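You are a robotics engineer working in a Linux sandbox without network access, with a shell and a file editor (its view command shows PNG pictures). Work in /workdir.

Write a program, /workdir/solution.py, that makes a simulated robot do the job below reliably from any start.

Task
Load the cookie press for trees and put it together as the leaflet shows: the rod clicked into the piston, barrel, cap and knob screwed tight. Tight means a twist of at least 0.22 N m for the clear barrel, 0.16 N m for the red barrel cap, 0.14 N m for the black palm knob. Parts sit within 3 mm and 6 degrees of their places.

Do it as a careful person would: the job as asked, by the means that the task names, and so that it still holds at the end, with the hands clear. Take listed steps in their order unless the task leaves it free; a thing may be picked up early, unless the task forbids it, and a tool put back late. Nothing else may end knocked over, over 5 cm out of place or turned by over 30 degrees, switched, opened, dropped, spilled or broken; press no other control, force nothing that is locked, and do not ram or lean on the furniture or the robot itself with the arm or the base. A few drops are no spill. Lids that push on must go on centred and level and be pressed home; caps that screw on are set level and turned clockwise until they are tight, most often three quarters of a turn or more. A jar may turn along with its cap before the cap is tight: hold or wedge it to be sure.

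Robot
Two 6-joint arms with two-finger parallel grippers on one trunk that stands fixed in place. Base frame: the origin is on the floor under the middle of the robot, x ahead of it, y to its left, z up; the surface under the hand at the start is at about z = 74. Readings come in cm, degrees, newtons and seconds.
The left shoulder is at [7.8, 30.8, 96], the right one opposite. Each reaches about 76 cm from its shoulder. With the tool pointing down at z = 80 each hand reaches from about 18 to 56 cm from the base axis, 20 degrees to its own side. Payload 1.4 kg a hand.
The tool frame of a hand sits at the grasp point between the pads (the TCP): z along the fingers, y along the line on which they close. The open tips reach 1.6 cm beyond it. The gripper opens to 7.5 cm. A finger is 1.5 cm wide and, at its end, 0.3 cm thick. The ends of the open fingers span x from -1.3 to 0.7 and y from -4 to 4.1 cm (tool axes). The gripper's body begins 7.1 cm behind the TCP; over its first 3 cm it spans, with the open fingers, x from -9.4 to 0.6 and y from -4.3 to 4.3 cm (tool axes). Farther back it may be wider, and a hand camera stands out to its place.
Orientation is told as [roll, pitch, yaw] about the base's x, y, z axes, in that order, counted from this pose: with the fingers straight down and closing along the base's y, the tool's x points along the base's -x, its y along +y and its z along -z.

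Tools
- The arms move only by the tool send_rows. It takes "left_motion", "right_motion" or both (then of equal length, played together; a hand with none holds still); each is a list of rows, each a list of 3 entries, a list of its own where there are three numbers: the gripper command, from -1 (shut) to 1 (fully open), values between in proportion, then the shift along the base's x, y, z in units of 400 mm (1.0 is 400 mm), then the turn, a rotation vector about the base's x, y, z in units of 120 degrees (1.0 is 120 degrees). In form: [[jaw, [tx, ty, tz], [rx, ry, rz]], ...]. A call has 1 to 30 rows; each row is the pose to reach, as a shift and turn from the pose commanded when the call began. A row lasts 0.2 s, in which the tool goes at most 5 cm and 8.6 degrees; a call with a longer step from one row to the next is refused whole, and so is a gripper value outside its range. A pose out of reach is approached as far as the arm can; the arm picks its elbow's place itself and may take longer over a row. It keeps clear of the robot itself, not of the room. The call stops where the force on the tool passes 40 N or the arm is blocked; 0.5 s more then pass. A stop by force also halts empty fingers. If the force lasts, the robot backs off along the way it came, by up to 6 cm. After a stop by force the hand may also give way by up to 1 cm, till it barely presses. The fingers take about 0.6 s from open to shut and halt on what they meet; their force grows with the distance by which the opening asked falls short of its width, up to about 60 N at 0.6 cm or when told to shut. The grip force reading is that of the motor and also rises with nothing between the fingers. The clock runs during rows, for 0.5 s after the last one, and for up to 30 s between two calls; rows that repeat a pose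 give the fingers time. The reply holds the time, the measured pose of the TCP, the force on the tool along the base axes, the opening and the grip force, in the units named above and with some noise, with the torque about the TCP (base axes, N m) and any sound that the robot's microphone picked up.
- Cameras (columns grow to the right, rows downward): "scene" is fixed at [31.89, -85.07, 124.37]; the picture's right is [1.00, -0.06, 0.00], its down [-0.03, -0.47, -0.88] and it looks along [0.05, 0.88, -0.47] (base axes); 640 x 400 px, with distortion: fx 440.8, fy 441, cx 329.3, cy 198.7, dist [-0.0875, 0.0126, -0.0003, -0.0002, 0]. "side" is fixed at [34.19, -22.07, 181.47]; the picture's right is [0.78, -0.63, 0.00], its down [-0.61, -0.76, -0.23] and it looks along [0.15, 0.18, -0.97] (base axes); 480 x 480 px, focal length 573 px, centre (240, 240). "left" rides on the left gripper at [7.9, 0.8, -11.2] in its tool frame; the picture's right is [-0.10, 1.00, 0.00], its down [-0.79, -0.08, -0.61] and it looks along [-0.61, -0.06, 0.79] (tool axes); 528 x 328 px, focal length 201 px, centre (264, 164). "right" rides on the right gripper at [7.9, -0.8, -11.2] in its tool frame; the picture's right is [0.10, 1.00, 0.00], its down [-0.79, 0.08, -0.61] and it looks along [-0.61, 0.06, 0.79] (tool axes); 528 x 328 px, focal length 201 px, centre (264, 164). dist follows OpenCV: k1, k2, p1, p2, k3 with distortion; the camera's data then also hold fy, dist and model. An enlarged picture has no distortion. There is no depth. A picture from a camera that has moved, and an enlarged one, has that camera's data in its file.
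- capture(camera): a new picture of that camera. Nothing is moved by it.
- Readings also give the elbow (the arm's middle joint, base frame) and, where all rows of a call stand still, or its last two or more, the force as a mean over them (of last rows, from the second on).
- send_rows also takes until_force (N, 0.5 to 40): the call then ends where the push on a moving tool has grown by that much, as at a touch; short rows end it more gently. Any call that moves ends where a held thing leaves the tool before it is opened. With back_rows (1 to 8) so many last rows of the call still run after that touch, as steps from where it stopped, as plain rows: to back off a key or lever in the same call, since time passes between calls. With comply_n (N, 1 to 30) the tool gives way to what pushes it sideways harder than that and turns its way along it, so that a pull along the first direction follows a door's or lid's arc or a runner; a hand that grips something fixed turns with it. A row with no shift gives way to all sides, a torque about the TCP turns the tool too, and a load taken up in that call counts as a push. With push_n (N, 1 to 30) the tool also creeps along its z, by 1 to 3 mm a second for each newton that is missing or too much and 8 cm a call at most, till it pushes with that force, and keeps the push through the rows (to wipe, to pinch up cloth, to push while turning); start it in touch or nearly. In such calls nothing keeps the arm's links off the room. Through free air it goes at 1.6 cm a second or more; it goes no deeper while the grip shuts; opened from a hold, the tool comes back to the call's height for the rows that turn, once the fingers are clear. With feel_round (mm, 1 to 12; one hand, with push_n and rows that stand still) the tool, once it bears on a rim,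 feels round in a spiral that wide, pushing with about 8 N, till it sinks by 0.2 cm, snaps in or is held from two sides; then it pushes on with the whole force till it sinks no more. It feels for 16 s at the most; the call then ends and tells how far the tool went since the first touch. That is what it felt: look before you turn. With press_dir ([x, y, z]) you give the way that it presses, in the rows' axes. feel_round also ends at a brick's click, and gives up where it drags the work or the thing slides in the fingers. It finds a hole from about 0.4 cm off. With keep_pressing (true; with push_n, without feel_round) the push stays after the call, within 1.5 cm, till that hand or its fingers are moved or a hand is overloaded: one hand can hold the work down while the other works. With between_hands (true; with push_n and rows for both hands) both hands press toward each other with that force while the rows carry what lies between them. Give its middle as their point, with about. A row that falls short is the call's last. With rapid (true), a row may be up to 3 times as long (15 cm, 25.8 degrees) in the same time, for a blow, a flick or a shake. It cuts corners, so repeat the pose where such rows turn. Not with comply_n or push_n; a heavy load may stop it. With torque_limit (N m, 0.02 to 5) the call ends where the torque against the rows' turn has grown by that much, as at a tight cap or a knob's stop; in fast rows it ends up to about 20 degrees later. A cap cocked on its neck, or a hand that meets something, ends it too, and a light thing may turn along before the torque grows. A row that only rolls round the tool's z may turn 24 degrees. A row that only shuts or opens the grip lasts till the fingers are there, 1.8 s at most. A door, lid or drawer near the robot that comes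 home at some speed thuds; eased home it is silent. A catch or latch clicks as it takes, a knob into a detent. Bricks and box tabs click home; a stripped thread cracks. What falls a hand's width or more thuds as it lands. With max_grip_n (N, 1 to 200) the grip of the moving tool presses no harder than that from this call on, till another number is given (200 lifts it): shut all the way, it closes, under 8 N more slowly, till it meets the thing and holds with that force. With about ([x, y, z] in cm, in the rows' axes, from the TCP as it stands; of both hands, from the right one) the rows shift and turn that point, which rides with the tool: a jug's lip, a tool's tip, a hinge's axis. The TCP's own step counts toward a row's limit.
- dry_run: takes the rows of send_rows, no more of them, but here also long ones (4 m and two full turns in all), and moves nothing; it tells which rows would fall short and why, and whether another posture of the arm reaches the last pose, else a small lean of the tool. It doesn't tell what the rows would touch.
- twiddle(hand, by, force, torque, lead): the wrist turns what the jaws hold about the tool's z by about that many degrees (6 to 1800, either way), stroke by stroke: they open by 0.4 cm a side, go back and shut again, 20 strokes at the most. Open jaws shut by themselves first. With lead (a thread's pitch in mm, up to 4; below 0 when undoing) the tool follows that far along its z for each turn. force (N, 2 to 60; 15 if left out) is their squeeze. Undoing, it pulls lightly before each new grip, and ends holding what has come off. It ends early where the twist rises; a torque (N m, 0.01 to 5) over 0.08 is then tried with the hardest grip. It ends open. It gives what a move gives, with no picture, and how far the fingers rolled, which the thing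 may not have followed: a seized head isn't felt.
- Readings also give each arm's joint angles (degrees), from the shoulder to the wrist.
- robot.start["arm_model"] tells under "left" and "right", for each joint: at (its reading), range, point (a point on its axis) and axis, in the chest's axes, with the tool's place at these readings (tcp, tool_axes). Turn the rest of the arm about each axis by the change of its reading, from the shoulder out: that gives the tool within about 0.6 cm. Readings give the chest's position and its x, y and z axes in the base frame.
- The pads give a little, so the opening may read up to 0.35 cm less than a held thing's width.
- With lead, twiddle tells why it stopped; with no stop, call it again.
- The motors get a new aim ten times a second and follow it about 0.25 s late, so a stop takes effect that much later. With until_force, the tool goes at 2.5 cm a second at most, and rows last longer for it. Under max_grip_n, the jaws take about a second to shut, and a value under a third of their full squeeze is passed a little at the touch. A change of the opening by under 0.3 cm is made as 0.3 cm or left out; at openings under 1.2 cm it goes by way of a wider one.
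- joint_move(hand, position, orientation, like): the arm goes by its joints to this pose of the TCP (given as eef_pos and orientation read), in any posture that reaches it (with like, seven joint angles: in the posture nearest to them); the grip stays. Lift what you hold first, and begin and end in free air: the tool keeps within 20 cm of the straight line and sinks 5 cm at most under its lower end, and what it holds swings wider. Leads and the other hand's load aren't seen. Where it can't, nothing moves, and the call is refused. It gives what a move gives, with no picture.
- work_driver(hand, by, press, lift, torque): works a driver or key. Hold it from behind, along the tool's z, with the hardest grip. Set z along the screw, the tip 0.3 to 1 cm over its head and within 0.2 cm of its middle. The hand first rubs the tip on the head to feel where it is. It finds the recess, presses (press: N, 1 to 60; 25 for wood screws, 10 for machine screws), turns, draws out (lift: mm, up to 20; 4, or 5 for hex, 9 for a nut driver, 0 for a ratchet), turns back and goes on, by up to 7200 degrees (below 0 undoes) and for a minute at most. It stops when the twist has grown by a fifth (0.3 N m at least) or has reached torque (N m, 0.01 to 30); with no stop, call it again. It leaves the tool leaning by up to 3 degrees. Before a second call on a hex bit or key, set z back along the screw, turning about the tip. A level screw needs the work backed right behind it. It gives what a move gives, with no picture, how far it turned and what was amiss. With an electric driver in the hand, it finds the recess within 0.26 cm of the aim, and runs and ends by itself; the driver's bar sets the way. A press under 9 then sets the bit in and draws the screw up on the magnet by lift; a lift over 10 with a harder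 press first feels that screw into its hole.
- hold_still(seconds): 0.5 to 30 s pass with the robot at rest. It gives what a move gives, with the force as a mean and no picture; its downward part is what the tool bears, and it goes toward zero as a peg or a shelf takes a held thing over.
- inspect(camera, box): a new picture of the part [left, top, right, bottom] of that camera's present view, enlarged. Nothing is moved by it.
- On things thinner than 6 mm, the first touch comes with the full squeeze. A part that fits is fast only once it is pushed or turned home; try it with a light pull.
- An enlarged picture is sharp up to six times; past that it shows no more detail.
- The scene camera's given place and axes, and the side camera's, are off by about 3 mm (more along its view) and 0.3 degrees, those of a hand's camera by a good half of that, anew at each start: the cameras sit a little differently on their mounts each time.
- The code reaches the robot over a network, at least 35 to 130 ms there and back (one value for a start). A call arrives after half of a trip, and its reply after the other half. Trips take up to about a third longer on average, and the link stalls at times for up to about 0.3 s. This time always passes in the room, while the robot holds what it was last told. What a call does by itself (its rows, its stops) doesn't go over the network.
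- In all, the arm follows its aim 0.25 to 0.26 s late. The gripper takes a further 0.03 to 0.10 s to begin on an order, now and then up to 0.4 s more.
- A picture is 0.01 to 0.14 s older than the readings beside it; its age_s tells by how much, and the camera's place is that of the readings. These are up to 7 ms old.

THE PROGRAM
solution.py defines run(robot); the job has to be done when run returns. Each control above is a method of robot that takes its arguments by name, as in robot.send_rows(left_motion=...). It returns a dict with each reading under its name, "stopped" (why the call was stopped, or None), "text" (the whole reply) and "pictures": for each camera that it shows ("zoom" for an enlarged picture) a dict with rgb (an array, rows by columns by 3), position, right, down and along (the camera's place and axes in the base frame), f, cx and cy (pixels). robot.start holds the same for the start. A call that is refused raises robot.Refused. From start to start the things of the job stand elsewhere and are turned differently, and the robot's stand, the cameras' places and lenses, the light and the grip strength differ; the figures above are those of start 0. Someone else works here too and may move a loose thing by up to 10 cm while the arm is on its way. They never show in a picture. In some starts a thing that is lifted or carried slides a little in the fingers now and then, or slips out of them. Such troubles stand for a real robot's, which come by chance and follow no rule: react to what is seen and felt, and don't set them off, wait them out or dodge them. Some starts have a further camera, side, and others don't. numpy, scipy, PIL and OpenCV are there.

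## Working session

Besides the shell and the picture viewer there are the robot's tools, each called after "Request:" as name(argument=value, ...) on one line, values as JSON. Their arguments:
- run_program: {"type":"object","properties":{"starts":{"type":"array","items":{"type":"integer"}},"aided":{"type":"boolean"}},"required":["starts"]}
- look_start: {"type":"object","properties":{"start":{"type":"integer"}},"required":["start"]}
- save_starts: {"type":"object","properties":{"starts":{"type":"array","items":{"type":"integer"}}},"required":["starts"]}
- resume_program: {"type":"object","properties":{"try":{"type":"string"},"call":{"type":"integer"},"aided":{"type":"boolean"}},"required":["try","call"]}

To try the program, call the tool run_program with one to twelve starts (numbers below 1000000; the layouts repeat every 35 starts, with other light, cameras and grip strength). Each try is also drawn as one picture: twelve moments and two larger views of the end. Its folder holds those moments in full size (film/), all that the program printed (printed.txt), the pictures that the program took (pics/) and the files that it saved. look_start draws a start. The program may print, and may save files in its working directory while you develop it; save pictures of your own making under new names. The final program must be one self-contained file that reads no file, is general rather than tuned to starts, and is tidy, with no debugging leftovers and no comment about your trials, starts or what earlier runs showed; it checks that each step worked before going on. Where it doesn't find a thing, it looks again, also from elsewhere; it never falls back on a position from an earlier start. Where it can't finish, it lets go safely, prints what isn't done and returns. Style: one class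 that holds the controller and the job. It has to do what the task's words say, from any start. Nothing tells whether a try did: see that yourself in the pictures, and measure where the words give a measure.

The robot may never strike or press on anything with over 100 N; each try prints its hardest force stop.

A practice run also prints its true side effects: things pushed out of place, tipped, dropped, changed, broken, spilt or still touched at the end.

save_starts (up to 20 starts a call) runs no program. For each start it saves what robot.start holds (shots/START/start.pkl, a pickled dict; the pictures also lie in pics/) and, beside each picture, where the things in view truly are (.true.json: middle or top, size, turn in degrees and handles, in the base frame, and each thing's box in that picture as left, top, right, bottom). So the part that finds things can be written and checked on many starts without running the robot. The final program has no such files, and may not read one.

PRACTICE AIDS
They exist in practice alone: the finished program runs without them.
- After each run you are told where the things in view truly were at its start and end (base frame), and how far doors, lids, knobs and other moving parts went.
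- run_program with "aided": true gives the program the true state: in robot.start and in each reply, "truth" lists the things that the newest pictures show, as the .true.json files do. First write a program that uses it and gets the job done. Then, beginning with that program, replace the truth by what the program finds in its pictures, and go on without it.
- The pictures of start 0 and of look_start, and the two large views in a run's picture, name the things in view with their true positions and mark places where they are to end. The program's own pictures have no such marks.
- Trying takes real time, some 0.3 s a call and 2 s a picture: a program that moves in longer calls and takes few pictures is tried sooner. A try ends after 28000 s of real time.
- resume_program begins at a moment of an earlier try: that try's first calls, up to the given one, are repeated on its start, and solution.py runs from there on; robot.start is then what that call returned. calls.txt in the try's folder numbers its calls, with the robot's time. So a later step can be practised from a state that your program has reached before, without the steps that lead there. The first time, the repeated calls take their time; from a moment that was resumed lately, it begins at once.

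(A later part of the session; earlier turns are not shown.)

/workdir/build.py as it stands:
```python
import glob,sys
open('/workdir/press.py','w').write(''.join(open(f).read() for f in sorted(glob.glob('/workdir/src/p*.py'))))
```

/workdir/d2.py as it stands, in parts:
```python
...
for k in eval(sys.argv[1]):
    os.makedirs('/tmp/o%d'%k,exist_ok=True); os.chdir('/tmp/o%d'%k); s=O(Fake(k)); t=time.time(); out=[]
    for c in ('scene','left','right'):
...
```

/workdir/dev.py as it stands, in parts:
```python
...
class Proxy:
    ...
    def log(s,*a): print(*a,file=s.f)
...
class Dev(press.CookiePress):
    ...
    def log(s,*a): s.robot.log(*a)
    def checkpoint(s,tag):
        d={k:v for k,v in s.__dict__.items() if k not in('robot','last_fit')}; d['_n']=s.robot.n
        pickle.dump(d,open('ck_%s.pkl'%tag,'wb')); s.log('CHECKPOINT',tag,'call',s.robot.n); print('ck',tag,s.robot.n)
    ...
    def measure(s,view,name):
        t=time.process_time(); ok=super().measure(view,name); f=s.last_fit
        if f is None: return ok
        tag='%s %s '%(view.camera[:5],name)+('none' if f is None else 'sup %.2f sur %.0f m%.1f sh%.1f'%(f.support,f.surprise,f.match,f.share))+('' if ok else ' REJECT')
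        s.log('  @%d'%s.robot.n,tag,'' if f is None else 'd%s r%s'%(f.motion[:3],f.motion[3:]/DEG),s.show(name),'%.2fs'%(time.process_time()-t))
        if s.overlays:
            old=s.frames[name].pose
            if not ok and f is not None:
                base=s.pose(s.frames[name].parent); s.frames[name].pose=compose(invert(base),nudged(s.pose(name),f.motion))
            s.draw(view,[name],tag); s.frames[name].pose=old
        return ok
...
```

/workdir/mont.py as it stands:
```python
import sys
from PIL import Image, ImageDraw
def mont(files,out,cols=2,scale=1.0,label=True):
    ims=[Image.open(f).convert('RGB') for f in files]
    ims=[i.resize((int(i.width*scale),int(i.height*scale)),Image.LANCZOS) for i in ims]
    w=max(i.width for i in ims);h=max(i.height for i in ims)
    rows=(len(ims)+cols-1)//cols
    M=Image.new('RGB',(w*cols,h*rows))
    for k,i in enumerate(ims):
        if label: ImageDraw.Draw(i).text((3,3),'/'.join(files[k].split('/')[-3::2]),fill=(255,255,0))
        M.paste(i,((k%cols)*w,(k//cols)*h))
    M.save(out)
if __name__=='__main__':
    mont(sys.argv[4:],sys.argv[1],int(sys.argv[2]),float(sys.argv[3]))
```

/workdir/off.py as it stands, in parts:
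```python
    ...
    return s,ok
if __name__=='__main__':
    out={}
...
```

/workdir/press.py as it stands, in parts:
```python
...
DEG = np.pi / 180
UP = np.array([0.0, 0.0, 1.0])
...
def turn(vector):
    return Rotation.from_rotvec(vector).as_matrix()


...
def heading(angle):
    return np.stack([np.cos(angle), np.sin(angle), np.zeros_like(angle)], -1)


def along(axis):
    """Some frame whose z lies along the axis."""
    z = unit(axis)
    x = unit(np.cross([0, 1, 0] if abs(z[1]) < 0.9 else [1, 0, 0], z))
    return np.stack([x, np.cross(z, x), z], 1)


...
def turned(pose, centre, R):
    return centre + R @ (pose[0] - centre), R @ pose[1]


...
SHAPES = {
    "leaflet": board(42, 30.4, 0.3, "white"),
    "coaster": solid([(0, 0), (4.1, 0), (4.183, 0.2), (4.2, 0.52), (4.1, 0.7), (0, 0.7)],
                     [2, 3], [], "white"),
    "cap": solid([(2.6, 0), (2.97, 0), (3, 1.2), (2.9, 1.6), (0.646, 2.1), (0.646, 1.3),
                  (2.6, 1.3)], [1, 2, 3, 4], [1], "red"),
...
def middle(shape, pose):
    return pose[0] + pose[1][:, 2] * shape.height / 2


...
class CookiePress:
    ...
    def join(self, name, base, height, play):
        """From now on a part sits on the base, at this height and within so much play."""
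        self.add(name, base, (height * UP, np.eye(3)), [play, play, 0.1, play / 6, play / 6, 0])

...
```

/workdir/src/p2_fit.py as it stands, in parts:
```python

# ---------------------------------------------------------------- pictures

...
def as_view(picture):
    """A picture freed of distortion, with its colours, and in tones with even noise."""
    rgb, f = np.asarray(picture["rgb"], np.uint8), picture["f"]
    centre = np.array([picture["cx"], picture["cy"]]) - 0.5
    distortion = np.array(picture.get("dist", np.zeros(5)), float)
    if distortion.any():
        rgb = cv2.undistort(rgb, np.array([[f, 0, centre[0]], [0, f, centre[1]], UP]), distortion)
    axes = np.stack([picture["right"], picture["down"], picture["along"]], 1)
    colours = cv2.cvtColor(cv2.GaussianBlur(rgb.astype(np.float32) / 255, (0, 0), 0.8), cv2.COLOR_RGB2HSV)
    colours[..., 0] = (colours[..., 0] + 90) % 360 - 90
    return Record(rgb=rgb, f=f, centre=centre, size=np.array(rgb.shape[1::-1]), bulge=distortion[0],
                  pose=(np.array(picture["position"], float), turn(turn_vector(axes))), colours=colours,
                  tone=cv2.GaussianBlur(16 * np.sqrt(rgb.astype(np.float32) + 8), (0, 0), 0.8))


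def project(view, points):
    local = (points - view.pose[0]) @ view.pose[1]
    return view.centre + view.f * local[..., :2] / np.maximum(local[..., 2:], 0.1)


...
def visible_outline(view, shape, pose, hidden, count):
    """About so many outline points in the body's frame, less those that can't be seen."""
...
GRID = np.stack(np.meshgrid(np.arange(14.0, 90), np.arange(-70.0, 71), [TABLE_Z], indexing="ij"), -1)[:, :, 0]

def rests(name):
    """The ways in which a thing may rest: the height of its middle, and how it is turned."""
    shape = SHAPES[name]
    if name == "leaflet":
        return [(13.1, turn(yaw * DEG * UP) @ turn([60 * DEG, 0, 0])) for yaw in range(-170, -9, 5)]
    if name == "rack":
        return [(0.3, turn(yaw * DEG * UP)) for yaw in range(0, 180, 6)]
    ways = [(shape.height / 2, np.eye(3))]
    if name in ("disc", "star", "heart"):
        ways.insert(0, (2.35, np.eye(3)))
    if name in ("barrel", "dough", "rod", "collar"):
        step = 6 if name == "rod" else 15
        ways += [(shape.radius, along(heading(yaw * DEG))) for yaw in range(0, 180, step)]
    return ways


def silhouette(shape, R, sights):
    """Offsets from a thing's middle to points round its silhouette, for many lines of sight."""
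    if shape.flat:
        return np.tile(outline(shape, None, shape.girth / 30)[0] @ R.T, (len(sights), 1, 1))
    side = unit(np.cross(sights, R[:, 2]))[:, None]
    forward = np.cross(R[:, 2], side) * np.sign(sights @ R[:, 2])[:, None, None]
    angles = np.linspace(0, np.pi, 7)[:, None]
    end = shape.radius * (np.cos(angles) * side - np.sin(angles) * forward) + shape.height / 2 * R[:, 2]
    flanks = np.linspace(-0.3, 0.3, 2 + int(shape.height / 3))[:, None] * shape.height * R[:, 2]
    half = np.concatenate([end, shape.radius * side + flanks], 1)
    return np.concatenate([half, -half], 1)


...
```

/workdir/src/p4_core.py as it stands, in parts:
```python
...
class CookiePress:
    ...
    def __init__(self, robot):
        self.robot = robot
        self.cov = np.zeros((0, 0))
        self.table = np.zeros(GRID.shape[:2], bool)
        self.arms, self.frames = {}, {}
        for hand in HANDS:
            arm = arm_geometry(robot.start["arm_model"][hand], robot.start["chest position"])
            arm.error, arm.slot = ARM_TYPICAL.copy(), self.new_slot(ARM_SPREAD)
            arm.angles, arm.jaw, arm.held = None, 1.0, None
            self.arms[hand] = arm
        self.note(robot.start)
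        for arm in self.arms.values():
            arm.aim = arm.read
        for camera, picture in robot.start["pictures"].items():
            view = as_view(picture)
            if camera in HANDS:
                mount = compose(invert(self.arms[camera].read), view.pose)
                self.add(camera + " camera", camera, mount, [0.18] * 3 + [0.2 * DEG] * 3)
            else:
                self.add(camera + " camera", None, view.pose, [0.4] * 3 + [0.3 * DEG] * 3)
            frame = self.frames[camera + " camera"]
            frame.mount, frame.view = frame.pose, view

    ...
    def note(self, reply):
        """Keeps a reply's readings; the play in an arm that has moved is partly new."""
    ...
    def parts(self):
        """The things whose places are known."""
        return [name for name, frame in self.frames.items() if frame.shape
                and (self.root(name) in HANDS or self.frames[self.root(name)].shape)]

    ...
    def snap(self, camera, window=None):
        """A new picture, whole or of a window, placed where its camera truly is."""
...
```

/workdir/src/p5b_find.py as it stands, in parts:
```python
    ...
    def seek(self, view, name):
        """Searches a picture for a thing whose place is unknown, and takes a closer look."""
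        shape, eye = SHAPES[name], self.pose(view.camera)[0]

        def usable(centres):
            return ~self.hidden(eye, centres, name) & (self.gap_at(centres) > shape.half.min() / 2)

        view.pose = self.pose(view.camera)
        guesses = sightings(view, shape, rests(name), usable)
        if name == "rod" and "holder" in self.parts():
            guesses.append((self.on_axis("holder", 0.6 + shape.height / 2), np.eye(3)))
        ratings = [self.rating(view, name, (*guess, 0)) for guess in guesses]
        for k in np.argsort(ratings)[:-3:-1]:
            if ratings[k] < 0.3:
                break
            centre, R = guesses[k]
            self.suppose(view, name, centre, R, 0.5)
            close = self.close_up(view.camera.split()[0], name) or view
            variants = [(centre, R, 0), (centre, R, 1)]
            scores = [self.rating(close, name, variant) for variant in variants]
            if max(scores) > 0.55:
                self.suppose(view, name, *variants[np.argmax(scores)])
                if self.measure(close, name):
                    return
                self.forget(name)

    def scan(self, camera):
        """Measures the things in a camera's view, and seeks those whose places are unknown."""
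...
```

Request:
run_program(starts=[0,1,2,3,4,5,6,7,8,9,10,11], aided=true)

```text
start 0: the program ran to its end; ended at 25 s after 74 calls; force stops 0; side effects: none; picture: runs/024_start0/film.png
truly, at the start (base frame, cm): foot ring middle [47.3, -2.7, 75.3], turned -17.0 degrees; green tree disc middle [39.0, 31.0, 76.3], turned -90.0 degrees; dough log middle [58.7, 9.8, 77.8], turned 96.0 degrees; white piston middle [39.5, 10.5, 75.1], turned 33.0 degrees; orange stop collar middle [33.0, -26.9, 75.2], turned 61.0 degrees; clear barrel middle [48.3, 10.8, 76.6], turned 106.0 degrees; steel rod middle [55.0, -12.0, 80.1], turned -90.0 degrees; red barrel cap middle [46.9, -37.3, 75.0], turned -166.0 degrees; black palm knob middle [49.4, -21.6, 75.4], turned 46.0 degrees; yellow star disc middle [39.0, 39.5, 76.3], turned -90.0 degrees; pink heart disc middle [39.0, 22.5, 76.3], turned -90.0 degrees; white coaster middle [54.0, 35.0, 74.3], turned -90.0 degrees
truly, at the end (base frame, cm): foot ring middle [47.3, -2.7, 75.3], turned -17.0 degrees; green tree disc middle [39.0, 31.0, 76.3], turned -90.0 degrees; dough log middle [58.7, 9.8, 77.8], turned 96.0 degrees; white piston middle [39.5, 10.5, 75.1], turned 33.0 degrees; orange stop collar middle [33.0, -26.9, 75.2], turned 61.0 degrees; clear barrel middle [48.3, 10.8, 76.6], turned 106.0 degrees; steel rod middle [55.0, -12.0, 80.1], turned -90.0 degrees; red barrel cap middle [46.9, -37.3, 75.0], turned -166.0 degrees; black palm knob middle [49.4, -21.6, 75.4], turned 46.0 degrees; yellow star disc middle [39.0, 39.5, 76.3], turned -90.0 degrees; pink heart disc middle [39.0, 22.5, 76.3], turned -90.0 degrees; white coaster middle [54.0, 35.0, 74.3], turned -90.0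 degrees

start 1: the program ran to its end; ended at 25 s after 74 calls; force stops 0; side effects: none; picture: runs/024_start1/film.png
truly, at the start (base frame, cm): foot ring middle [42.3, -8.4, 75.3], turned 22.0 degrees; green tree disc middle [34.0, 26.0, 76.3], turned -90.0 degrees; dough log middle [54.6, 11.9, 77.8], turned 69.0 degrees; white piston middle [33.0, 1.6, 75.1], turned 140.0 degrees; orange stop collar middle [45.1, -22.1, 75.2], turned -52.0 degrees; clear barrel middle [45.5, 12.9, 76.6], turned 66.0 degrees; steel rod middle [50.0, -17.0, 80.1], turned -90.0 degrees; red barrel cap middle [30.2, -39.8, 75.0], turned -98.0 degrees; black palm knob middle [36.1, -24.6, 75.4], turned 138.0 degrees; pink heart disc middle [34.0, 17.5, 76.3], turned -90.0 degrees; yellow star disc middle [34.0, 34.5, 76.3], turned -90.0 degrees; white coaster middle [49.0, 30.0, 74.3], turned -90.0 degrees
truly, at the end (base frame, cm): foot ring middle [42.3, -8.4, 75.3], turned 22.0 degrees; green tree disc middle [34.0, 26.0, 76.3], turned -90.0 degrees; dough log middle [54.6, 11.9, 77.8], turned 69.0 degrees; white piston middle [33.0, 1.6, 75.1], turned 140.0 degrees; orange stop collar middle [45.1, -22.1, 75.2], turned -52.0 degrees; clear barrel middle [45.5, 12.9, 76.6], turned 66.0 degrees; steel rod middle [50.0, -17.0, 80.1], turned -90.0 degrees; red barrel cap middle [30.2, -39.8, 75.0], turned -98.0 degrees; black palm knob middle [36.1, -24.6, 75.4], turned 138.0 degrees; yellow star disc middle [34.0, 34.5, 76.3], turned -90.0 degrees; pink heart disc middle [34.0, 17.5, 76.3], turned -90.0 degrees; white coaster middle [49.0, 30.0, 74.3], turned -90.0 degrees

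start 2: the program ran to its end; ended at 26 s after 74 calls; force stops 0; side effects: none; picture: runs/024_start2/film.png
truly, at the start (base frame, cm): foot ring middle [47.3, -17.6, 75.3], turned -151.0 degrees; green tree disc middle [33.6, 15.4, 76.3], turned -88.0 degrees; dough log middle [56.4, -14.3, 77.8], turned 121.0 degrees; white piston middle [34.2, -23.7, 75.1], turned 160.0 degrees; orange stop collar middle [46.1, -7.4, 75.2], turned 62.0 degrees; clear barrel middle [39.4, 0.6, 76.6], turned -14.0 degrees; steel rod middle [50.0, -27.0, 80.1], turned -90.0 degrees; red barrel cap middle [45.9, -46.8, 75.0], turned 8.0 degrees; black palm knob middle [36.0, -50.5, 75.4], turned 64.0 degrees; yellow star disc middle [34.0, 24.5, 76.3], turned -90.0 degrees; white coaster middle [49.0, 20.0, 74.3], turned -90.0 degrees; pink heart disc middle [34.0, 7.5, 76.3], turned -90.0 degrees
truly, at the end (base frame, cm): foot ring middle [47.3, -17.6, 75.3], turned -151.0 degrees; green tree disc middle [33.6, 15.4, 76.3], turned -88.0 degrees; dough log middle [56.4, -14.3, 77.8], turned 121.0 degrees; white piston middle [34.2, -23.7, 75.1], turned 160.0 degrees; orange stop collar middle [46.1, -7.4, 75.2], turned 62.0 degrees; clear barrel middle [39.4, 0.6, 76.6], turned -14.0 degrees; steel rod middle [50.0, -27.0, 80.1], turned -90.0 degrees; red barrel cap middle [45.9, -46.8, 75.0], turned 8.0 degrees; black palm knob middle [36.0, -50.5, 75.4], turned 64.0 degrees; yellow star disc middle [34.0, 24.5, 76.3], turned -90.0 degrees; white coaster middle [49.0, 20.0, 74.3], turned -90.0 degrees; pink heart disc middle [34.0, 7.5, 76.3], turned -90.0 degrees

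start 3: the program ran to its end; ended at 24 s after 74 calls; force stops 0; side effects: none; picture: runs/024_start3/film.png
truly, at the start (base frame, cm): foot ring middle [60.2, -13.3, 75.3], turned 75.0 degrees; green tree disc middle [39.3, 40.4, 76.3], turned -88.0 degrees; dough log middle [44.6, 35.1, 76.6], turned 61.0 degrees; white piston middle [51.7, 13.9, 75.1], turned -17.0 degrees; orange stop collar middle [50.3, -13.9, 75.2], turned -33.0 degrees; clear barrel middle [30.8, 39.7, 76.6], turned -46.0 degrees; steel rod middle [55.0, -2.0, 80.1], turned -90.0 degrees; red barrel cap middle [46.5, -35.0, 75.0], turned -44.0 degrees; black palm knob middle [39.8, 10.2, 75.4], turned 120.0 degrees; yellow star disc middle [39.0, 49.5, 76.3], turned -90.0 degrees; pink heart disc middle [34.3, 30.1, 74.7], turned -107.0 degrees; white coaster middle [53.5, 37.9, 74.3], turned -84.0 degrees
truly, at the end (base frame, cm): foot ring middle [60.2, -13.3, 75.3], turned 75.0 degrees; green tree disc middle [39.3, 40.4, 76.3], turned -88.0 degrees; dough log middle [44.6, 35.1, 76.6], turned 61.0 degrees; white piston middle [51.7, 13.9, 75.1], turned -17.0 degrees; orange stop collar middle [50.3, -13.9, 75.2], turned -33.0 degrees; clear barrel middle [30.8, 39.7, 76.6], turned -46.0 degrees; steel rod middle [55.0, -2.0, 80.1], turned -90.0 degrees; red barrel cap middle [46.5, -35.0, 75.0], turned -44.0 degrees; black palm knob middle [39.8, 10.2, 75.4], turned 120.0 degrees; pink heart disc middle [34.3, 30.1, 74.7], turned -107.0 degrees; yellow star disc middle [39.0, 49.5, 76.3], turned -90.0 degrees; white coaster middle [53.5, 37.9, 74.3], turned -84.0 degrees

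start 4: the program ran to its end; ended at 29 s after 74 calls; force stops 0; side effects: none; picture: runs/024_start4/film.png
truly, at the start (base frame, cm): foot ring middle [25.3, 6.4, 75.3], turned -177.0 degrees; green tree disc middle [34.0, 26.0, 76.3], turned -90.0 degrees; dough log middle [50.2, 41.3, 77.8], turned 143.0 degrees; white piston middle [47.0, 5.5, 75.1], turned -89.0 degrees; orange stop collar middle [55.5, -3.8, 75.2], turned 49.0 degrees; clear barrel middle [36.6, 3.8, 76.6], turned 31.0 degrees; steel rod middle [50.0, -17.0, 80.1], turned -90.0 degrees; red barrel cap middle [30.5, -14.0, 75.0], turned -170.0 degrees; black palm knob middle [57.0, -19.5, 75.4], turned 90.0 degrees; pink heart disc middle [34.0, 17.5, 76.3], turned -90.0 degrees; yellow star disc middle [34.0, 34.5, 76.3], turned -90.0 degrees; white coaster middle [49.0, 30.0, 74.3], turned -90.0 degrees
truly, at the end (base frame, cm): foot ring middle [25.3, 6.4, 75.3], turned -177.0 degrees; green tree disc middle [34.0, 26.0, 76.3], turned -90.0 degrees; dough log middle [50.2, 41.3, 77.8], turned 143.0 degrees; white piston middle [47.0, 5.5, 75.1], turned -89.0 degrees; orange stop collar middle [55.5, -3.8, 75.2], turned 49.0 degrees; clear barrel middle [36.6, 3.8, 76.6], turned 31.0 degrees; steel rod middle [50.0, -17.0, 80.1], turned -90.0 degrees; red barrel cap middle [30.5, -14.0, 75.0], turned -170.0 degrees; black palm knob middle [57.0, -19.5, 75.4], turned 90.0 degrees; yellow star disc middle [34.0, 34.5, 76.3], turned -90.0 degrees; pink heart disc middle [34.0, 17.5, 76.3], turned -90.0 degrees; white coaster middle [49.0, 30.0, 74.3], turned -90.0 degrees

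start 5: the program ran to its end; ended at 26 s after 74 calls; force stops 0; side effects: none; picture: runs/024_start5/film.png
truly, at the start (base frame, cm): foot ring middle [30.5, -13.5, 75.3], turned -171.0 degrees; green tree disc middle [34.0, 26.0, 76.3], turned -90.0 degrees; dough log middle [25.5, 4.9, 77.8], turned 73.0 degrees; white piston middle [27.1, -23.6, 75.1], turned 139.0 degrees; orange stop collar middle [47.0, -10.2, 75.2], turned -66.0 degrees; clear barrel middle [47.0, 3.9, 76.6], turned 77.0 degrees; steel rod middle [50.0, -17.0, 80.1], turned -90.0 degrees; red barrel cap middle [40.9, -25.4, 75.0], turned 87.0 degrees; black palm knob middle [29.8, -31.8, 75.4], turned -60.0 degrees; pink heart disc middle [34.0, 17.5, 76.3], turned -90.0 degrees; yellow star disc middle [34.0, 34.5, 76.3], turned -90.0 degrees; white coaster middle [49.0, 30.0, 74.3], turned -90.0 degrees
truly, at the end (base frame, cm): foot ring middle [30.5, -13.5, 75.3], turned -171.0 degrees; green tree disc middle [34.0, 26.0, 76.3], turned -90.0 degrees; dough log middle [25.5, 4.9, 77.8], turned 73.0 degrees; white piston middle [27.1, -23.6, 75.1], turned 139.0 degrees; orange stop collar middle [47.0, -10.2, 75.2], turned -66.0 degrees; clear barrel middle [47.0, 3.9, 76.6], turned 77.0 degrees; steel rod middle [50.0, -17.0, 80.1], turned -90.0 degrees; red barrel cap middle [40.9, -25.4, 75.0], turned 87.0 degrees; black palm knob middle [29.8, -31.8, 75.4], turned -60.0 degrees; yellow star disc middle [34.0, 34.5, 76.3], turned -90.0 degrees; pink heart disc middle [34.0, 17.5, 76.3], turned -90.0 degrees; white coaster middle [49.0, 30.0, 74.3], turned -90.0 degrees

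start 6: the program ran to its end; ended at 23 s after 74 calls; force stops 0; side effects: none; picture: runs/024_start6/film.png
truly, at the start (base frame, cm): foot ring middle [59.2, 27.4, 75.3], turned -153.0 degrees; green tree disc middle [39.0, 41.0, 76.3], turned -90.0 degrees; dough log middle [43.0, 21.3, 77.8], turned 4.0 degrees; white piston middle [53.9, 13.3, 75.1], turned 140.0 degrees; orange stop collar middle [56.9, -8.4, 75.2], turned -94.0 degrees; clear barrel middle [31.2, 39.7, 76.6], turned -76.0 degrees; steel rod middle [55.0, -2.0, 80.1], turned -90.0 degrees; red barrel cap middle [34.6, -9.1, 75.0], turned -12.0 degrees; black palm knob middle [51.5, -15.5, 75.4], turned -66.0 degrees; pink heart disc middle [39.0, 32.5, 76.3], turned -90.0 degrees; yellow star disc middle [39.0, 49.5, 76.3], turned -90.0 degrees; white coaster middle [54.0, 45.0, 74.3], turned -90.0 degrees
truly, at the end (base frame, cm): foot ring middle [59.2, 27.4, 75.3], turned -153.0 degrees; green tree disc middle [39.0, 41.0, 76.3], turned -90.0 degrees; dough log middle [43.0, 21.3, 77.8], turned 4.0 degrees; white piston middle [53.9, 13.3, 75.1], turned 140.0 degrees; orange stop collar middle [56.9, -8.4, 75.2], turned -94.0 degrees; clear barrel middle [31.2, 39.7, 76.6], turned -76.0 degrees; steel rod middle [55.0, -2.0, 80.1], turned -90.0 degrees; red barrel cap middle [34.6, -9.1, 75.0], turned -12.0 degrees; black palm knob middle [51.5, -15.5, 75.4], turned -66.0 degrees; pink heart disc middle [39.0, 32.5, 76.3], turned -90.0 degrees; yellow star disc middle [39.0, 49.5, 76.3], turned -90.0 degrees; white coaster middle [54.0, 45.0, 74.3], turned -90.0 degrees

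start 7: the program ran to its end; ended at 24 s after 74 calls; force stops 0; side effects: none; picture: runs/024_start7/film.png
truly, at the start (base frame, cm): foot ring middle [32.4, -3.1, 75.3], turned -176.0 degrees; green tree disc middle [39.4, 35.6, 76.3], turned -88.0 degrees; dough log middle [66.4, 17.6, 77.8], turned 92.0 degrees; white piston middle [55.9, 14.6, 75.1], turned 139.0 degrees; orange stop collar middle [45.7, -11.2, 75.2], turned -46.0 degrees; clear barrel middle [35.3, 9.3, 76.6], turned 90.0 degrees; steel rod middle [55.0, -7.0, 80.1], turned -90.0 degrees; red barrel cap middle [53.8, 0.1, 75.0], turned 90.0 degrees; black palm knob middle [46.9, -27.9, 75.4], turned 167.0 degrees; yellow star disc middle [39.0, 44.5, 76.3], turned -90.0 degrees; pink heart disc middle [39.0, 27.5, 76.3], turned -90.0 degrees; white coaster middle [54.0, 40.0, 74.3], turned -90.0 degrees
truly, at the end (base frame, cm): foot ring middle [32.4, -3.1, 75.3], turned -176.0 degrees; green tree disc middle [39.4, 35.6, 76.3], turned -88.0 degrees; dough log middle [66.4, 17.6, 77.8], turned 92.0 degrees; white piston middle [55.9, 14.6, 75.1], turned 139.0 degrees; orange stop collar middle [45.7, -11.2, 75.2], turned -46.0 degrees; clear barrel middle [35.3, 9.3, 76.6], turned 90.0 degrees; steel rod middle [55.0, -7.0, 80.1], turned -90.0 degrees; red barrel cap middle [53.8, 0.1, 75.0], turned 90.0 degrees; black palm knob middle [46.9, -27.9, 75.4], turned 167.0 degrees; yellow star disc middle [39.0, 44.5, 76.3], turned -90.0 degrees; pink heart disc middle [39.0, 27.5, 76.3], turned -90.0 degrees; white coaster middle [54.0, 40.0, 74.3], turned -90.0 degrees

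start 8: the program ran to its end; ended at 23 s after 74 calls; force stops 0; side effects: none; picture: runs/024_start8/film.png
truly, at the start (base frame, cm): foot ring middle [56.2, -2.9, 75.3], turned 136.0 degrees; green tree disc middle [33.6, 20.5, 76.3], turned -91.0 degrees; dough log middle [42.6, 2.9, 77.8], turned 46.0 degrees; white piston middle [30.8, -6.4, 75.1], turned -166.0 degrees; orange stop collar middle [24.9, -9.8, 75.2], turned -95.0 degrees; clear barrel middle [52.6, 10.0, 76.6], turned 148.0 degrees; steel rod middle [50.0, -22.0, 80.1], turned -90.0 degrees; red barrel cap middle [43.6, -6.8, 75.0], turned -3.0 degrees; black palm knob middle [38.3, -14.7, 75.4], turned 167.0 degrees; pink heart disc middle [34.0, 12.5, 76.3], turned -90.0 degrees; yellow star disc middle [34.0, 29.5, 76.3], turned -90.0 degrees; white coaster middle [49.0, 25.0, 74.3], turned -90.0 degrees
truly, at the end (base frame, cm): foot ring middle [56.2, -2.9, 75.3], turned 136.0 degrees; green tree disc middle [33.6, 20.5, 76.3], turned -91.0 degrees; dough log middle [42.6, 2.9, 77.8], turned 46.0 degrees; white piston middle [30.8, -6.4, 75.1], turned -166.0 degrees; orange stop collar middle [24.9, -9.8, 75.2], turned -95.0 degrees; clear barrel middle [52.6, 10.0, 76.6], turned 148.0 degrees; steel rod middle [50.0, -22.0, 80.1], turned -90.0 degrees; red barrel cap middle [43.6, -6.8, 75.0], turned -3.0 degrees; black palm knob middle [38.3, -14.7, 75.4], turned 167.0 degrees; yellow star disc middle [34.0, 29.5, 76.3], turned -90.0 degrees; pink heart disc middle [34.0, 12.5, 76.3], turned -90.0 degrees; white coaster middle [49.0, 25.0, 74.3], turned -90.0 degrees

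start 9: the program ran to its end; ended at 31 s after 74 calls; force stops 0; side effects: none; picture: runs/024_start9/film.png
truly, at the start (base frame, cm): foot ring middle [35.1, 4.6, 75.3], turned -171.0 degrees; green tree disc middle [44.0, 21.0, 76.3], turned -90.0 degrees; dough log middle [70.0, 20.9, 77.8], turned -11.0 degrees; white piston middle [38.4, -10.1, 75.1], turned 49.0 degrees; orange stop collar middle [52.3, -22.9, 75.2], turned 105.0 degrees; clear barrel middle [56.0, -4.7, 76.6], turned -80.0 degrees; steel rod middle [60.0, -22.0, 80.1], turned -90.0 degrees; red barrel cap middle [60.2, -35.8, 75.0], turned -54.0 degrees; black palm knob middle [42.9, -52.1, 75.4], turned 81.0 degrees; pink heart disc middle [44.0, 12.5, 76.3], turned -90.0 degrees; yellow star disc middle [44.0, 29.5, 76.3], turned -90.0 degrees; white coaster middle [59.0, 25.0, 74.3], turned -90.0 degrees
truly, at the end (base frame, cm): foot ring middle [35.1, 4.6, 75.3], turned -171.0 degrees; green tree disc middle [44.0, 21.0, 76.3], turned -90.0 degrees; dough log middle [70.0, 20.9, 77.8], turned -11.0 degrees; white piston middle [38.4, -10.1, 75.1], turned 49.0 degrees; orange stop collar middle [52.3, -22.9, 75.2], turned 105.0 degrees; clear barrel middle [56.0, -4.7, 76.6], turned -80.0 degrees; steel rod middle [60.0, -22.0, 80.1], turned -90.0 degrees; red barrel cap middle [60.2, -35.8, 75.0], turned -54.0 degrees; black palm knob middle [42.9, -52.1, 75.4], turned 81.0 degrees; yellow star disc middle [44.0, 29.5, 76.3], turned -90.0 degrees; pink heart disc middle [44.0, 12.5, 76.3], turned -90.0 degrees

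start 10: the program ran to its end; ended at 22 s after 74 calls; force stops 0; side effects: none; picture: runs/024_start10/film.png
truly, at the start (base frame, cm): foot ring middle [33.1, -23.3, 75.3], turned -12.0 degrees; green tree disc middle [34.0, 21.0, 76.3], turned -90.0 degrees; dough log middle [49.7, 3.1, 77.8], turned 87.0 degrees; white piston middle [56.0, -19.9, 75.1], turned -172.0 degrees; orange stop collar middle [45.2, -44.4, 75.2], turned -164.0 degrees; clear barrel middle [36.5, 2.0, 76.6], turned -1.0 degrees; steel rod middle [50.0, -22.0, 80.1], turned -90.0 degrees; red barrel cap middle [34.9, -39.3, 75.0], turned 15.0 degrees; black palm knob middle [45.9, -27.9, 75.4], turned -55.0 degrees; yellow star disc middle [34.0, 29.5, 76.3], turned -90.0 degrees; white coaster middle [49.0, 25.0, 74.3], turned -90.0 degrees; pink heart disc middle [34.0, 12.5, 76.3], turned -90.0 degrees
truly, at the end (base frame, cm): foot ring middle [33.1, -23.3, 75.3], turned -12.0 degrees; green tree disc middle [34.0, 21.0, 76.3], turned -90.0 degrees; dough log middle [49.7, 3.1, 77.8], turned 87.0 degrees; white piston middle [56.0, -19.9, 75.1], turned -172.0 degrees; orange stop collar middle [45.2, -44.4, 75.2], turned -164.0 degrees; clear barrel middle [36.5, 2.0, 76.6], turned -1.0 degrees; steel rod middle [50.0, -22.0, 80.1], turned -90.0 degrees; red barrel cap middle [34.9, -39.3, 75.0], turned 15.0 degrees; black palm knob middle [45.9, -27.9, 75.4], turned -55.0 degrees; yellow star disc middle [34.0, 29.5, 76.3], turned -90.0 degrees; pink heart disc middle [34.0, 12.5, 76.3], turned -90.0 degrees; white coaster middle [49.0, 25.0, 74.3], turned -90.0 degrees

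start 11: the program ran to its end; ended at 24 s after 74 calls; force stops 0; side effects: none; picture: runs/024_start11/film.png
truly, at the start (base frame, cm): foot ring middle [41.4, 3.1, 75.3], turned -178.0 degrees; green tree disc middle [28.9, 20.8, 76.3], turned -90.0 degrees; dough log middle [45.9, 18.2, 78.5], turned 62.0 degrees; white piston middle [34.4, -27.9, 75.1], turned 119.0 degrees; orange stop collar middle [35.5, -36.8, 75.2], turned -84.0 degrees; clear barrel middle [29.9, -8.1, 76.6], turned -48.0 degrees; steel rod middle [45.0, -22.0, 80.1], turned -90.0 degrees; red barrel cap middle [22.1, -23.0, 75.0], turned 47.0 degrees; black palm knob middle [46.2, -16.9, 75.4], turned 94.0 degrees; pink heart disc middle [29.0, 12.5, 76.3], turned -90.0 degrees; white coaster middle [46.4, 20.9, 74.3], turned -97.0 degrees; yellow star disc middle [29.0, 29.5, 76.3], turned -90.0 degrees; leaflet middle [72.3, -2.0, 87.3], turned -94.0 degrees
truly, at the end (base frame, cm): foot ring middle [41.4, 3.1, 75.3], turned -178.0 degrees; green tree disc middle [28.9, 20.8, 76.3], turned -90.0 degrees; dough log middle [45.9, 18.2, 78.5], turned 62.0 degrees; white piston middle [34.4, -27.9, 75.1], turned 119.0 degrees; orange stop collar middle [35.5, -36.8, 75.2], turned -84.0 degrees; clear barrel middle [29.9, -8.1, 76.6], turned -48.0 degrees; steel rod middle [45.0, -22.0, 80.1], turned -90.0 degrees; red barrel cap middle [22.1, -23.0, 75.0], turned 47.0 degrees; black palm knob middle [46.2, -16.9, 75.4], turned 94.0 degrees; yellow star disc middle [29.0, 29.5, 76.3], turned -90.0 degrees; pink heart disc middle [29.0, 12.5, 76.3], turned -90.0 degrees; white coaster middle [46.4, 20.9, 74.3], turned -97.0 degrees
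```

```bash
cd /workdir; cat > sv.py <<'E'
from dev import *
import glob
class Replay:
    """serves the survey pictures; zooms are cut from the 3x tiles"""
    Refused=RuntimeError
    def __init__(s,k):
        s.d=pickle.load(open(glob.glob('/workdir/runs/02[45]_start%d/survey.pkl'%k)[0],'rb')); s.start=dict(s.d['start'],truth=list(s.d['truth'].values())); s.v=None
    def goto(s,i):
        s.v=s.d['views'][i]; s.pics=[dict(p,rgb=cv2.imdecode(p['rgb'],1)) for p in s.v['pics']]; return s.v
    def capture(s,camera): return {'pictures':{camera:s.pics[0]}}
    def inspect(s,camera,box):
        b=s.pics[0]; k=b.get('dist',[0])[0]; c=np.array([b['cx'],b['cy']]); q=(np.array(box,float).reshape(2,2)-c)/b['f']; q=q*(1-k*(q*q).sum(1,keepdims=True))
        f=min(s.pics[1]['f'],640/(q[1,0]-q[0,0]),400/(q[1,1]-q[0,1])); size=np.round((q[1]-q[0])*f).astype(int); cc=-q[0]*f
        def warp(p,im,**k):
            r=f/p['f']; return cv2.warpAffine(im,np.array([[r,0,cc[0]-.5-r*(p['cx']-.5)],[0,r,cc[1]-.5-r*(p['cy']-.5)]]),tuple(int(x) for x in size),**k)
        out=warp(b,as_view(b).rgb)
        for p in s.pics[1:]:
            m=warp(p,np.ones(p['rgb'].shape[:2],np.float32))>.999
            if m.any(): out[m]=warp(p,p['rgb'])[m]
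        return {'pictures':{'zoom':dict(rgb=out,f=f,cx=cc[0],cy=cc[1],**{n:b[n] for n in('position','right','down','along')})}}
class O(Dev):
    overlays=False
    def rating(s,view,name,guess):
        r=super().rating(view,name,guess); f=s.last_fit; T=s.robot.truth.get(name)
        s.log('   rate',name,'f%.0f'%view.f,guess[0],'ax',guess[1][:,2],guess[2],'%.2f'%r,'' if f is None else 'sup %.2f sur %.0f m%.1f sh%.1f'%(f.support,f.surprise,f.match,f.share),'err %.1f'%np.linalg.norm(guess[0]-T['centre']) if T else ''); return r
if __name__=='__main__':
  for k in eval(sys.argv[1]):
    os.makedirs('/tmp/o%d'%k,exist_ok=True); os.chdir('/tmp/o%d'%k); rp=Replay(k); s=O(rp); t=time.time(); out=[]; ims=[]
    for i in eval(sys.argv[2]) if len(sys.argv)>2 else (0,1,2,4,5):
        v=rp.goto(i); s.note(v['reading']); c=v['camera']; s.log('VIEW',i,c)
        s.scan(c); bad=[]
        for n in SHAPES:
            if n not in s.parts(): bad.append('-'+n); continue
            T=s.robot.truth.get(n)
            if T and n!='leaflet':
                e=np.linalg.norm(middle(SHAPES[n],s.pose(n))-T['centre'])
                if e>(2.2 if i==0 else 1.3): bad.append('%s!%.0f'%(n,e))
        out.append(' '.join(bad))
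        v=s.snap(c); im=v.rgb.copy()
        for n in s.parts():
            pose=s.pose(n); e=visible_outline(v,SHAPES[n],pose,lambda p:np.zeros(len(p),bool),400 if SHAPES[n].flat else 50)
            for x,y in np.round(project(v,e.points@pose[1].T+pose[0])).astype(int): im[y,x]=(0,255,0)
        cv2.putText(im,'%d/%d'%(k,i),(3,15),0,.6,(255,255,0),2); cv2.imwrite('/workdir/v/sv_%02d_%d.png'%(k,i),im[...,::-1])
    s.checkpoint('survey') if 0 else pickle.dump({k:v for k,v in s.__dict__.items() if k not in('robot','last_fit')}|{'_n':0},open('ck.pkl','wb'))
    print(k,'%.0fs'%(time.time()-t),' | '.join(out),flush=True)
E
python - <<'E'
p='src/p2_fit.py'; s=open(p).read()
a=s.index("def rests(name):"); b=s.index("def silhouette(")
s=s[:a]+'''def rests(name, fallen):
    """The ways in which a thing may rest: the height of its middle, and how it is turned."""
    shape = SHAPES[name]
    if name == "leaflet":
        return [(13.1, turn(yaw * DEG * UP) @ turn([60 * DEG, 0, 0])) for yaw in range(-170, -9, 5)]
    if name == "rack":
        return [(0.3, turn(yaw * DEG * UP)) for yaw in range(0, 180, 6)]
    if name in ("disc", "star", "heart"):
        return [(height, np.eye(3)) for height in (2.35, 0.15)[:1 + fallen]]
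    if name == "rod" and not fallen:
        return []
    ways = [(shape.height / 2, np.eye(3))]
    if name in ("barrel", "dough") or fallen and name in ("rod", "collar"):
        step = 6 if name == "rod" else 15
        ways += [(shape.radius, along(heading(yaw * DEG))) for yaw in range(0, 180, step)]
    return ways


'''+s[b:]
open(p,'w').write(s)
p='src/p5b_find.py'; s=open(p).read()
s=s.replace("rests(name), usable)","rests(name, name in self.fallen), usable)")
open(p,'w').write(s)
p='src/p4_core.py'; s=open(p).read()
s=s.replace("        self.table = np.zeros(GRID.shape[:2], bool)\n","        self.table, self.fallen = np.zeros(GRID.shape[:2], bool), set()\n")
open(p,'w').write(s)
E
python build.py; (python sv.py "range(0,12,2)" > /tmp/a.txt &  python sv.py "range(1,12,2)"; wait; cat /tmp/a.txt)
```

```text
1 15s -collar rod!4 | rod!4 |  |  | 
3 27s -disc -star -heart -rack -collar rod!4 | disc!3 star!3 heart!2 -rack piston!1 barrel!3 rod!5 | coaster!1 disc!2 star!2 heart!1 -rack dough!2 barrel!2 | coaster!1 disc!2 star!2 heart!1 -rack dough!1 barrel!2 | coaster!2 disc!2 star!2 -rack dough!1 barrel!2
5 20s -star -dough -piston -rod | rod!2 | rod!2 | rod!2 | rod!2
7 16s rod!4 | rod!4 | rod!2 | rod!2 | 
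9 13s -rod | knob!2 -rod | knob!2 |  | 
11 22s -rack rod!3 | -rack -dough rod!3 | rod!3 | -rack | -rack
0 19s -star -rack -dough rod!3 | -rack rod!3 | -rack rod!2 | rod!1 | rod!1
2 21s -star -dough rod!3 | -dough rod!3 | rod!3 |  | 
4 15s rod!4 |  |  |  | 
6 17s -star -dough -rod | -holder -rod | rod!3 | -holder rod!3 | rod!3
8 18s -leaflet rod!4 | -leaflet rod!5 | rod!5 | rod!2 | rod!3
10 14s  |  |  |  | 
```

```bash
cd /workdir; grep -h -E "VIEW|rod" /tmp/o7/log.txt | cut -c1-190 | head -14; echo; grep -h -E "VIEW|dough|star|rack" /tmp/o0/log.txt | cut -c1-190 | head -50; python mont.py v/m1.png 3 1 v/sv_00_0.png v/sv_00_1.png v/sv_00_2.png v/sv_03_0.png v/sv_03_1.png v/sv_08_0.png v/sv_08_2.png v/sv_11_1.png v/sv_06_1.png
```

```text
VIEW 0 scene
   rate rod f501 [56.74 -4.73 78.92] ax [0. 0. 1.] 0 0.76 sup 0.76 sur 1 m1.0 sh0.8 err 3.1
   rate rod f1360 [56.74 -4.73 78.92] ax [0. 0. 1.] 0 0.79 sup 0.80 sur 2 m1.0 sh0.8 err 3.1
   rate rod f1360 [56.74 -4.73 78.92] ax [0. 0. 1.] 1 0.71 sup 0.79 sur 0 m1.0 sh0.8 err 3.1
  @16 scene rod sup 0.80 sur 2 m1.0 sh0.8 d[0.39 0.5  0.01] r[ 0.12  0.19 -0.02] rod c[57.14 -4.24 78.92] tilt 0.1 true [55.0, -7.0, 80.1] tilt 0 yaw -90.0 0.06s
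VIEW 1 left
VIEW 2 left
  @20 left  rod sup 0.17 sur 1 m1.0 sh0.8 REJECT d[-0.08 -0.1   0.01] r[-0.02 -0.02  0.11] rod c[57.42 -4.39 78.92] tilt 0.1 true [55.0, -7.0, 80.1] tilt 0 yaw -90.0 0.03s
  @22 left  rod sup 0.25 sur 3 m1.0 sh1.0 REJECT d[-0.15 -0.17  0.03] r[-0.16  0.17  0.35] rod c[57.42 -4.39 78.92] tilt 0.1 true [55.0, -7.0, 80.1] tilt 0 yaw -90.0 0.06s
   rate rod f201 [56.31 -7.88 78.95] ax [0. 0. 1.] 0 0.79 sup 0.80 sur 0 m0.9 sh0.8 err 2.0
   rate rod f590 [56.31 -7.88 78.95] ax [0. 0. 1.] 0 0.79 sup 0.79 sur 1 m1.0 sh0.8 err 2.0
   rate rod f590 [56.31 -7.88 78.95] ax [0. 0. 1.] 1 0.71 sup 0.79 sur 0 m1.0 sh0.8 err 2.0
  @26 left  rod sup 0.80 sur 1 m1.0 sh0.8 d[ 0.06 -0.11  0.01] r[-0.13  0.18  0.01] rod c[56.38 -7.99 78.95] tilt 0.1 true [55.0, -7.0, 80.1] tilt 0 yaw -90.0 0.06s
VIEW 4 right

VIEW 0 scene
   rate star f441 [39.   38.   76.35] ax [0. 0. 1.] 0 0.00 sup 0.89 sur 3 m0.2 sh1.0 err 1.5
   rate dough f441 [60.  15.  76.1] ax [0.26 0.97 0.  ] 0 0.53 sup 0.54 sur 3 m1.0 sh1.0 err 5.6
   rate dough f441 [ 54.  -13.   76.1] ax [0.5  0.87 0.  ] 0 0.47 sup 0.53 sur 12 m0.8 sh1.0 err 23.3
   rate dough f441 [58.   9.  76.1] ax [0.26 0.97 0.  ] 0 0.64 sup 0.69 sur 9 m1.0 sh1.0 err 2.0
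   rate dough f441 [39.  39.  76.1] ax [0.87 0.5  0.  ] 0 0.47 sup 0.53 sur 11 m0.4 sh0.9 err 35.3
   rate dough f441 [62.  21.  76.1] ax [0.26 0.97 0.  ] 0 0.42 sup 0.46 sur 9 m0.9 sh1.0 err 11.8
   rate dough f441 [ 55.  -11.   77.8] ax [0. 0. 1.] 0 0.33 sup 0.36 sur 5 m0.4 sh1.0 err 21.1
   rate dough f441 [ 56.  -15.   76.1] ax [-0.71  0.71  0.  ] 0 0.36 sup 0.38 sur 4 m0.4 sh1.0 err 25.0
   rate dough f441 [59.  19.  76.1] ax [-0.97  0.26  0.  ] 0 0.29 sup 0.31 sur 4 m0.5 sh1.0 err 9.4
   rate dough f1171 [58.   9.  76.1] ax [0.26 0.97 0.  ] 0 0.44 sup 0.49 sur 9 m1.0 sh1.0 err 2.0
   rate dough f1171 [58.   9.  76.1] ax [0.26 0.97 0.  ] 1 0.37 sup 0.48 sur 8 m1.0 sh1.0 err 2.0
   rate dough f1171 [60.  15.  76.1] ax [0.26 0.97 0.  ] 0 0.31 sup 0.33 sur 3 m1.0 sh1.0 err 5.6
   rate dough f1171 [60.  15.  76.1] ax [0.26 0.97 0.  ] 1 0.53 sup 0.66 sur 10 m1.0 sh1.0 err 5.6
VIEW 1 left
   rate star f201 [39.   40.   76.35] ax [0. 0. 1.] 0 0.78 sup 0.81 sur 6 m1.0 sh1.0 err 0.5
   rate star f590 [39.   40.   76.35] ax [0. 0. 1.] 0 0.73 sup 0.77 sur 7 m1.0 sh1.0 err 0.5
   rate star f590 [39.   40.   76.35] ax [0. 0. 1.] 1 0.71 sup 0.80 sur 1 m1.0 sh1.0 err 0.5
  @18 left  star sup 0.77 sur 7 m1.0 sh1.0 d[ 0.31 -0.21  0.24] r[ 0.23 -0.32 -0.25] star c[39.34 39.7  76.36] tilt 0.2 true [39.0, 39.5, 76.3] tilt 0 yaw -90.0 0.07s
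   rate dough f201 [59.  10.  77.8] ax [0. 0. 1.] 0 0.83 sup 0.83 sur 0 m1.0 sh0.7 err 0.4
   rate dough f201 [37.  35.  77.8] ax [0. 0. 1.] 0 0.40 sup 0.44 sur 7 m0.7 sh0.8 err 33.3
   rate dough f201 [38.  27.  77.8] ax [0. 0. 1.] 0 0.33 sup 0.34 sur 3 m0.5 sh1.0 err 26.9
   rate dough f201 [65.   7.  76.1] ax [-0.87  0.5   0.  ] 0 0.51 sup 0.58 sur 14 m1.0 sh0.8 err 7.1
   rate dough f201 [ 21.  -18.   76.1] ax [-0.71  0.71  0.  ] 0 0.46 sup 0.50 sur 7 m0.9 sh0.4 err 46.9
   rate dough f201 [57.  11.  76.1] ax [-0.87  0.5   0.  ] 0 0.46 sup 0.48 sur 3 m0.5 sh0.9 err 2.7
   rate dough f201 [36.  28.  76.1] ax [-0.87  0.5   0.  ] 0 0.30 sup 0.33 sur 6 m0.5 sh1.0 err 29.1
   rate dough f201 [20.  -8.  76.1] ax [1. 0. 0.] 0 0.33 sup 0.34 sur 1 m0.6 sh1.0 err 42.6
   rate dough f590 [59.  10.  77.8] ax [0. 0. 1.] 0 0.82 sup 0.84 sur 4 m1.0 sh0.7 err 0.4
   rate dough f590 [59.  10.  77.8] ax [0. 0. 1.] 1 0.76 sup 0.85 sur 1 m1.0 sh0.7 err 0.4
  @19 left  dough sup 0.85 sur 4 m1.0 sh0.7 d[ 0.02 -0.2   0.07] r[0.15 0.37 2.05] dough c[59.09  9.73 77.81] tilt 0.2 true [58.7, 9.8, 77.8] tilt 0 yaw 96.0 0.05s
VIEW 2 left
  @21 left  dough sup 0.85 sur 4 m1.0 sh1.0 d[-0.18  0.07  0.06] r[ 0.02 -0.06  0.18] dough c[58.85  9.8  77.81] tilt 0.2 true [58.7, 9.8, 77.8] tilt 0 yaw 96.0 0.03s
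VIEW 4 right
  @27 right star sup 0.91 sur 5 m0.8 sh0.7 d[-0.1  -0.06  0.22] r[ 0.6   0.16 -0.23] star c[39.07 39.77 76.37] tilt 0.1 true [39.0, 39.5, 76.3] tilt 0 yaw -90.0 0.02s
   rate rack f201 [38.  42.  74.3] ax [0. 0. 1.] 0 0.65 sup 0.66 sur 3 m0.6 sh0.4 
   rate rack f201 [34.  38.  74.3] ax [0. 0. 1.] 0 0.53 sup 0.64 sur 23 m0.8 sh0.4 
   rate rack f590 [38.  42.  74.3] ax [0. 0. 1.] 0 0.72 sup 0.73 sur 3 m0.6 sh0.5 
   rate rack f590 [38.  42.  74.3] ax [0. 0. 1.] 1 0.65 sup 0.75 sur 2 m0.6 sh0.5 
  @28 right rack sup 0.74 sur 3 m0.6 sh0.5 d[1.18 0.35 0.02] r[-0.02 -0.11 -6.06] rack c[39.16 42.35 74.3 ] tilt 0.1 0.05s
VIEW 5 right
  @30 right dough sup 0.85 sur 7 m1.0 sh1.0 d[ 0.03 -0.21 -0.05] r[ 0.06  0.17 -0.25] dough c[58.81  9.87 77.78] tilt 0.2 true [58.7, 9.8, 77.8] tilt 0 yaw 96.0 0.03s
```

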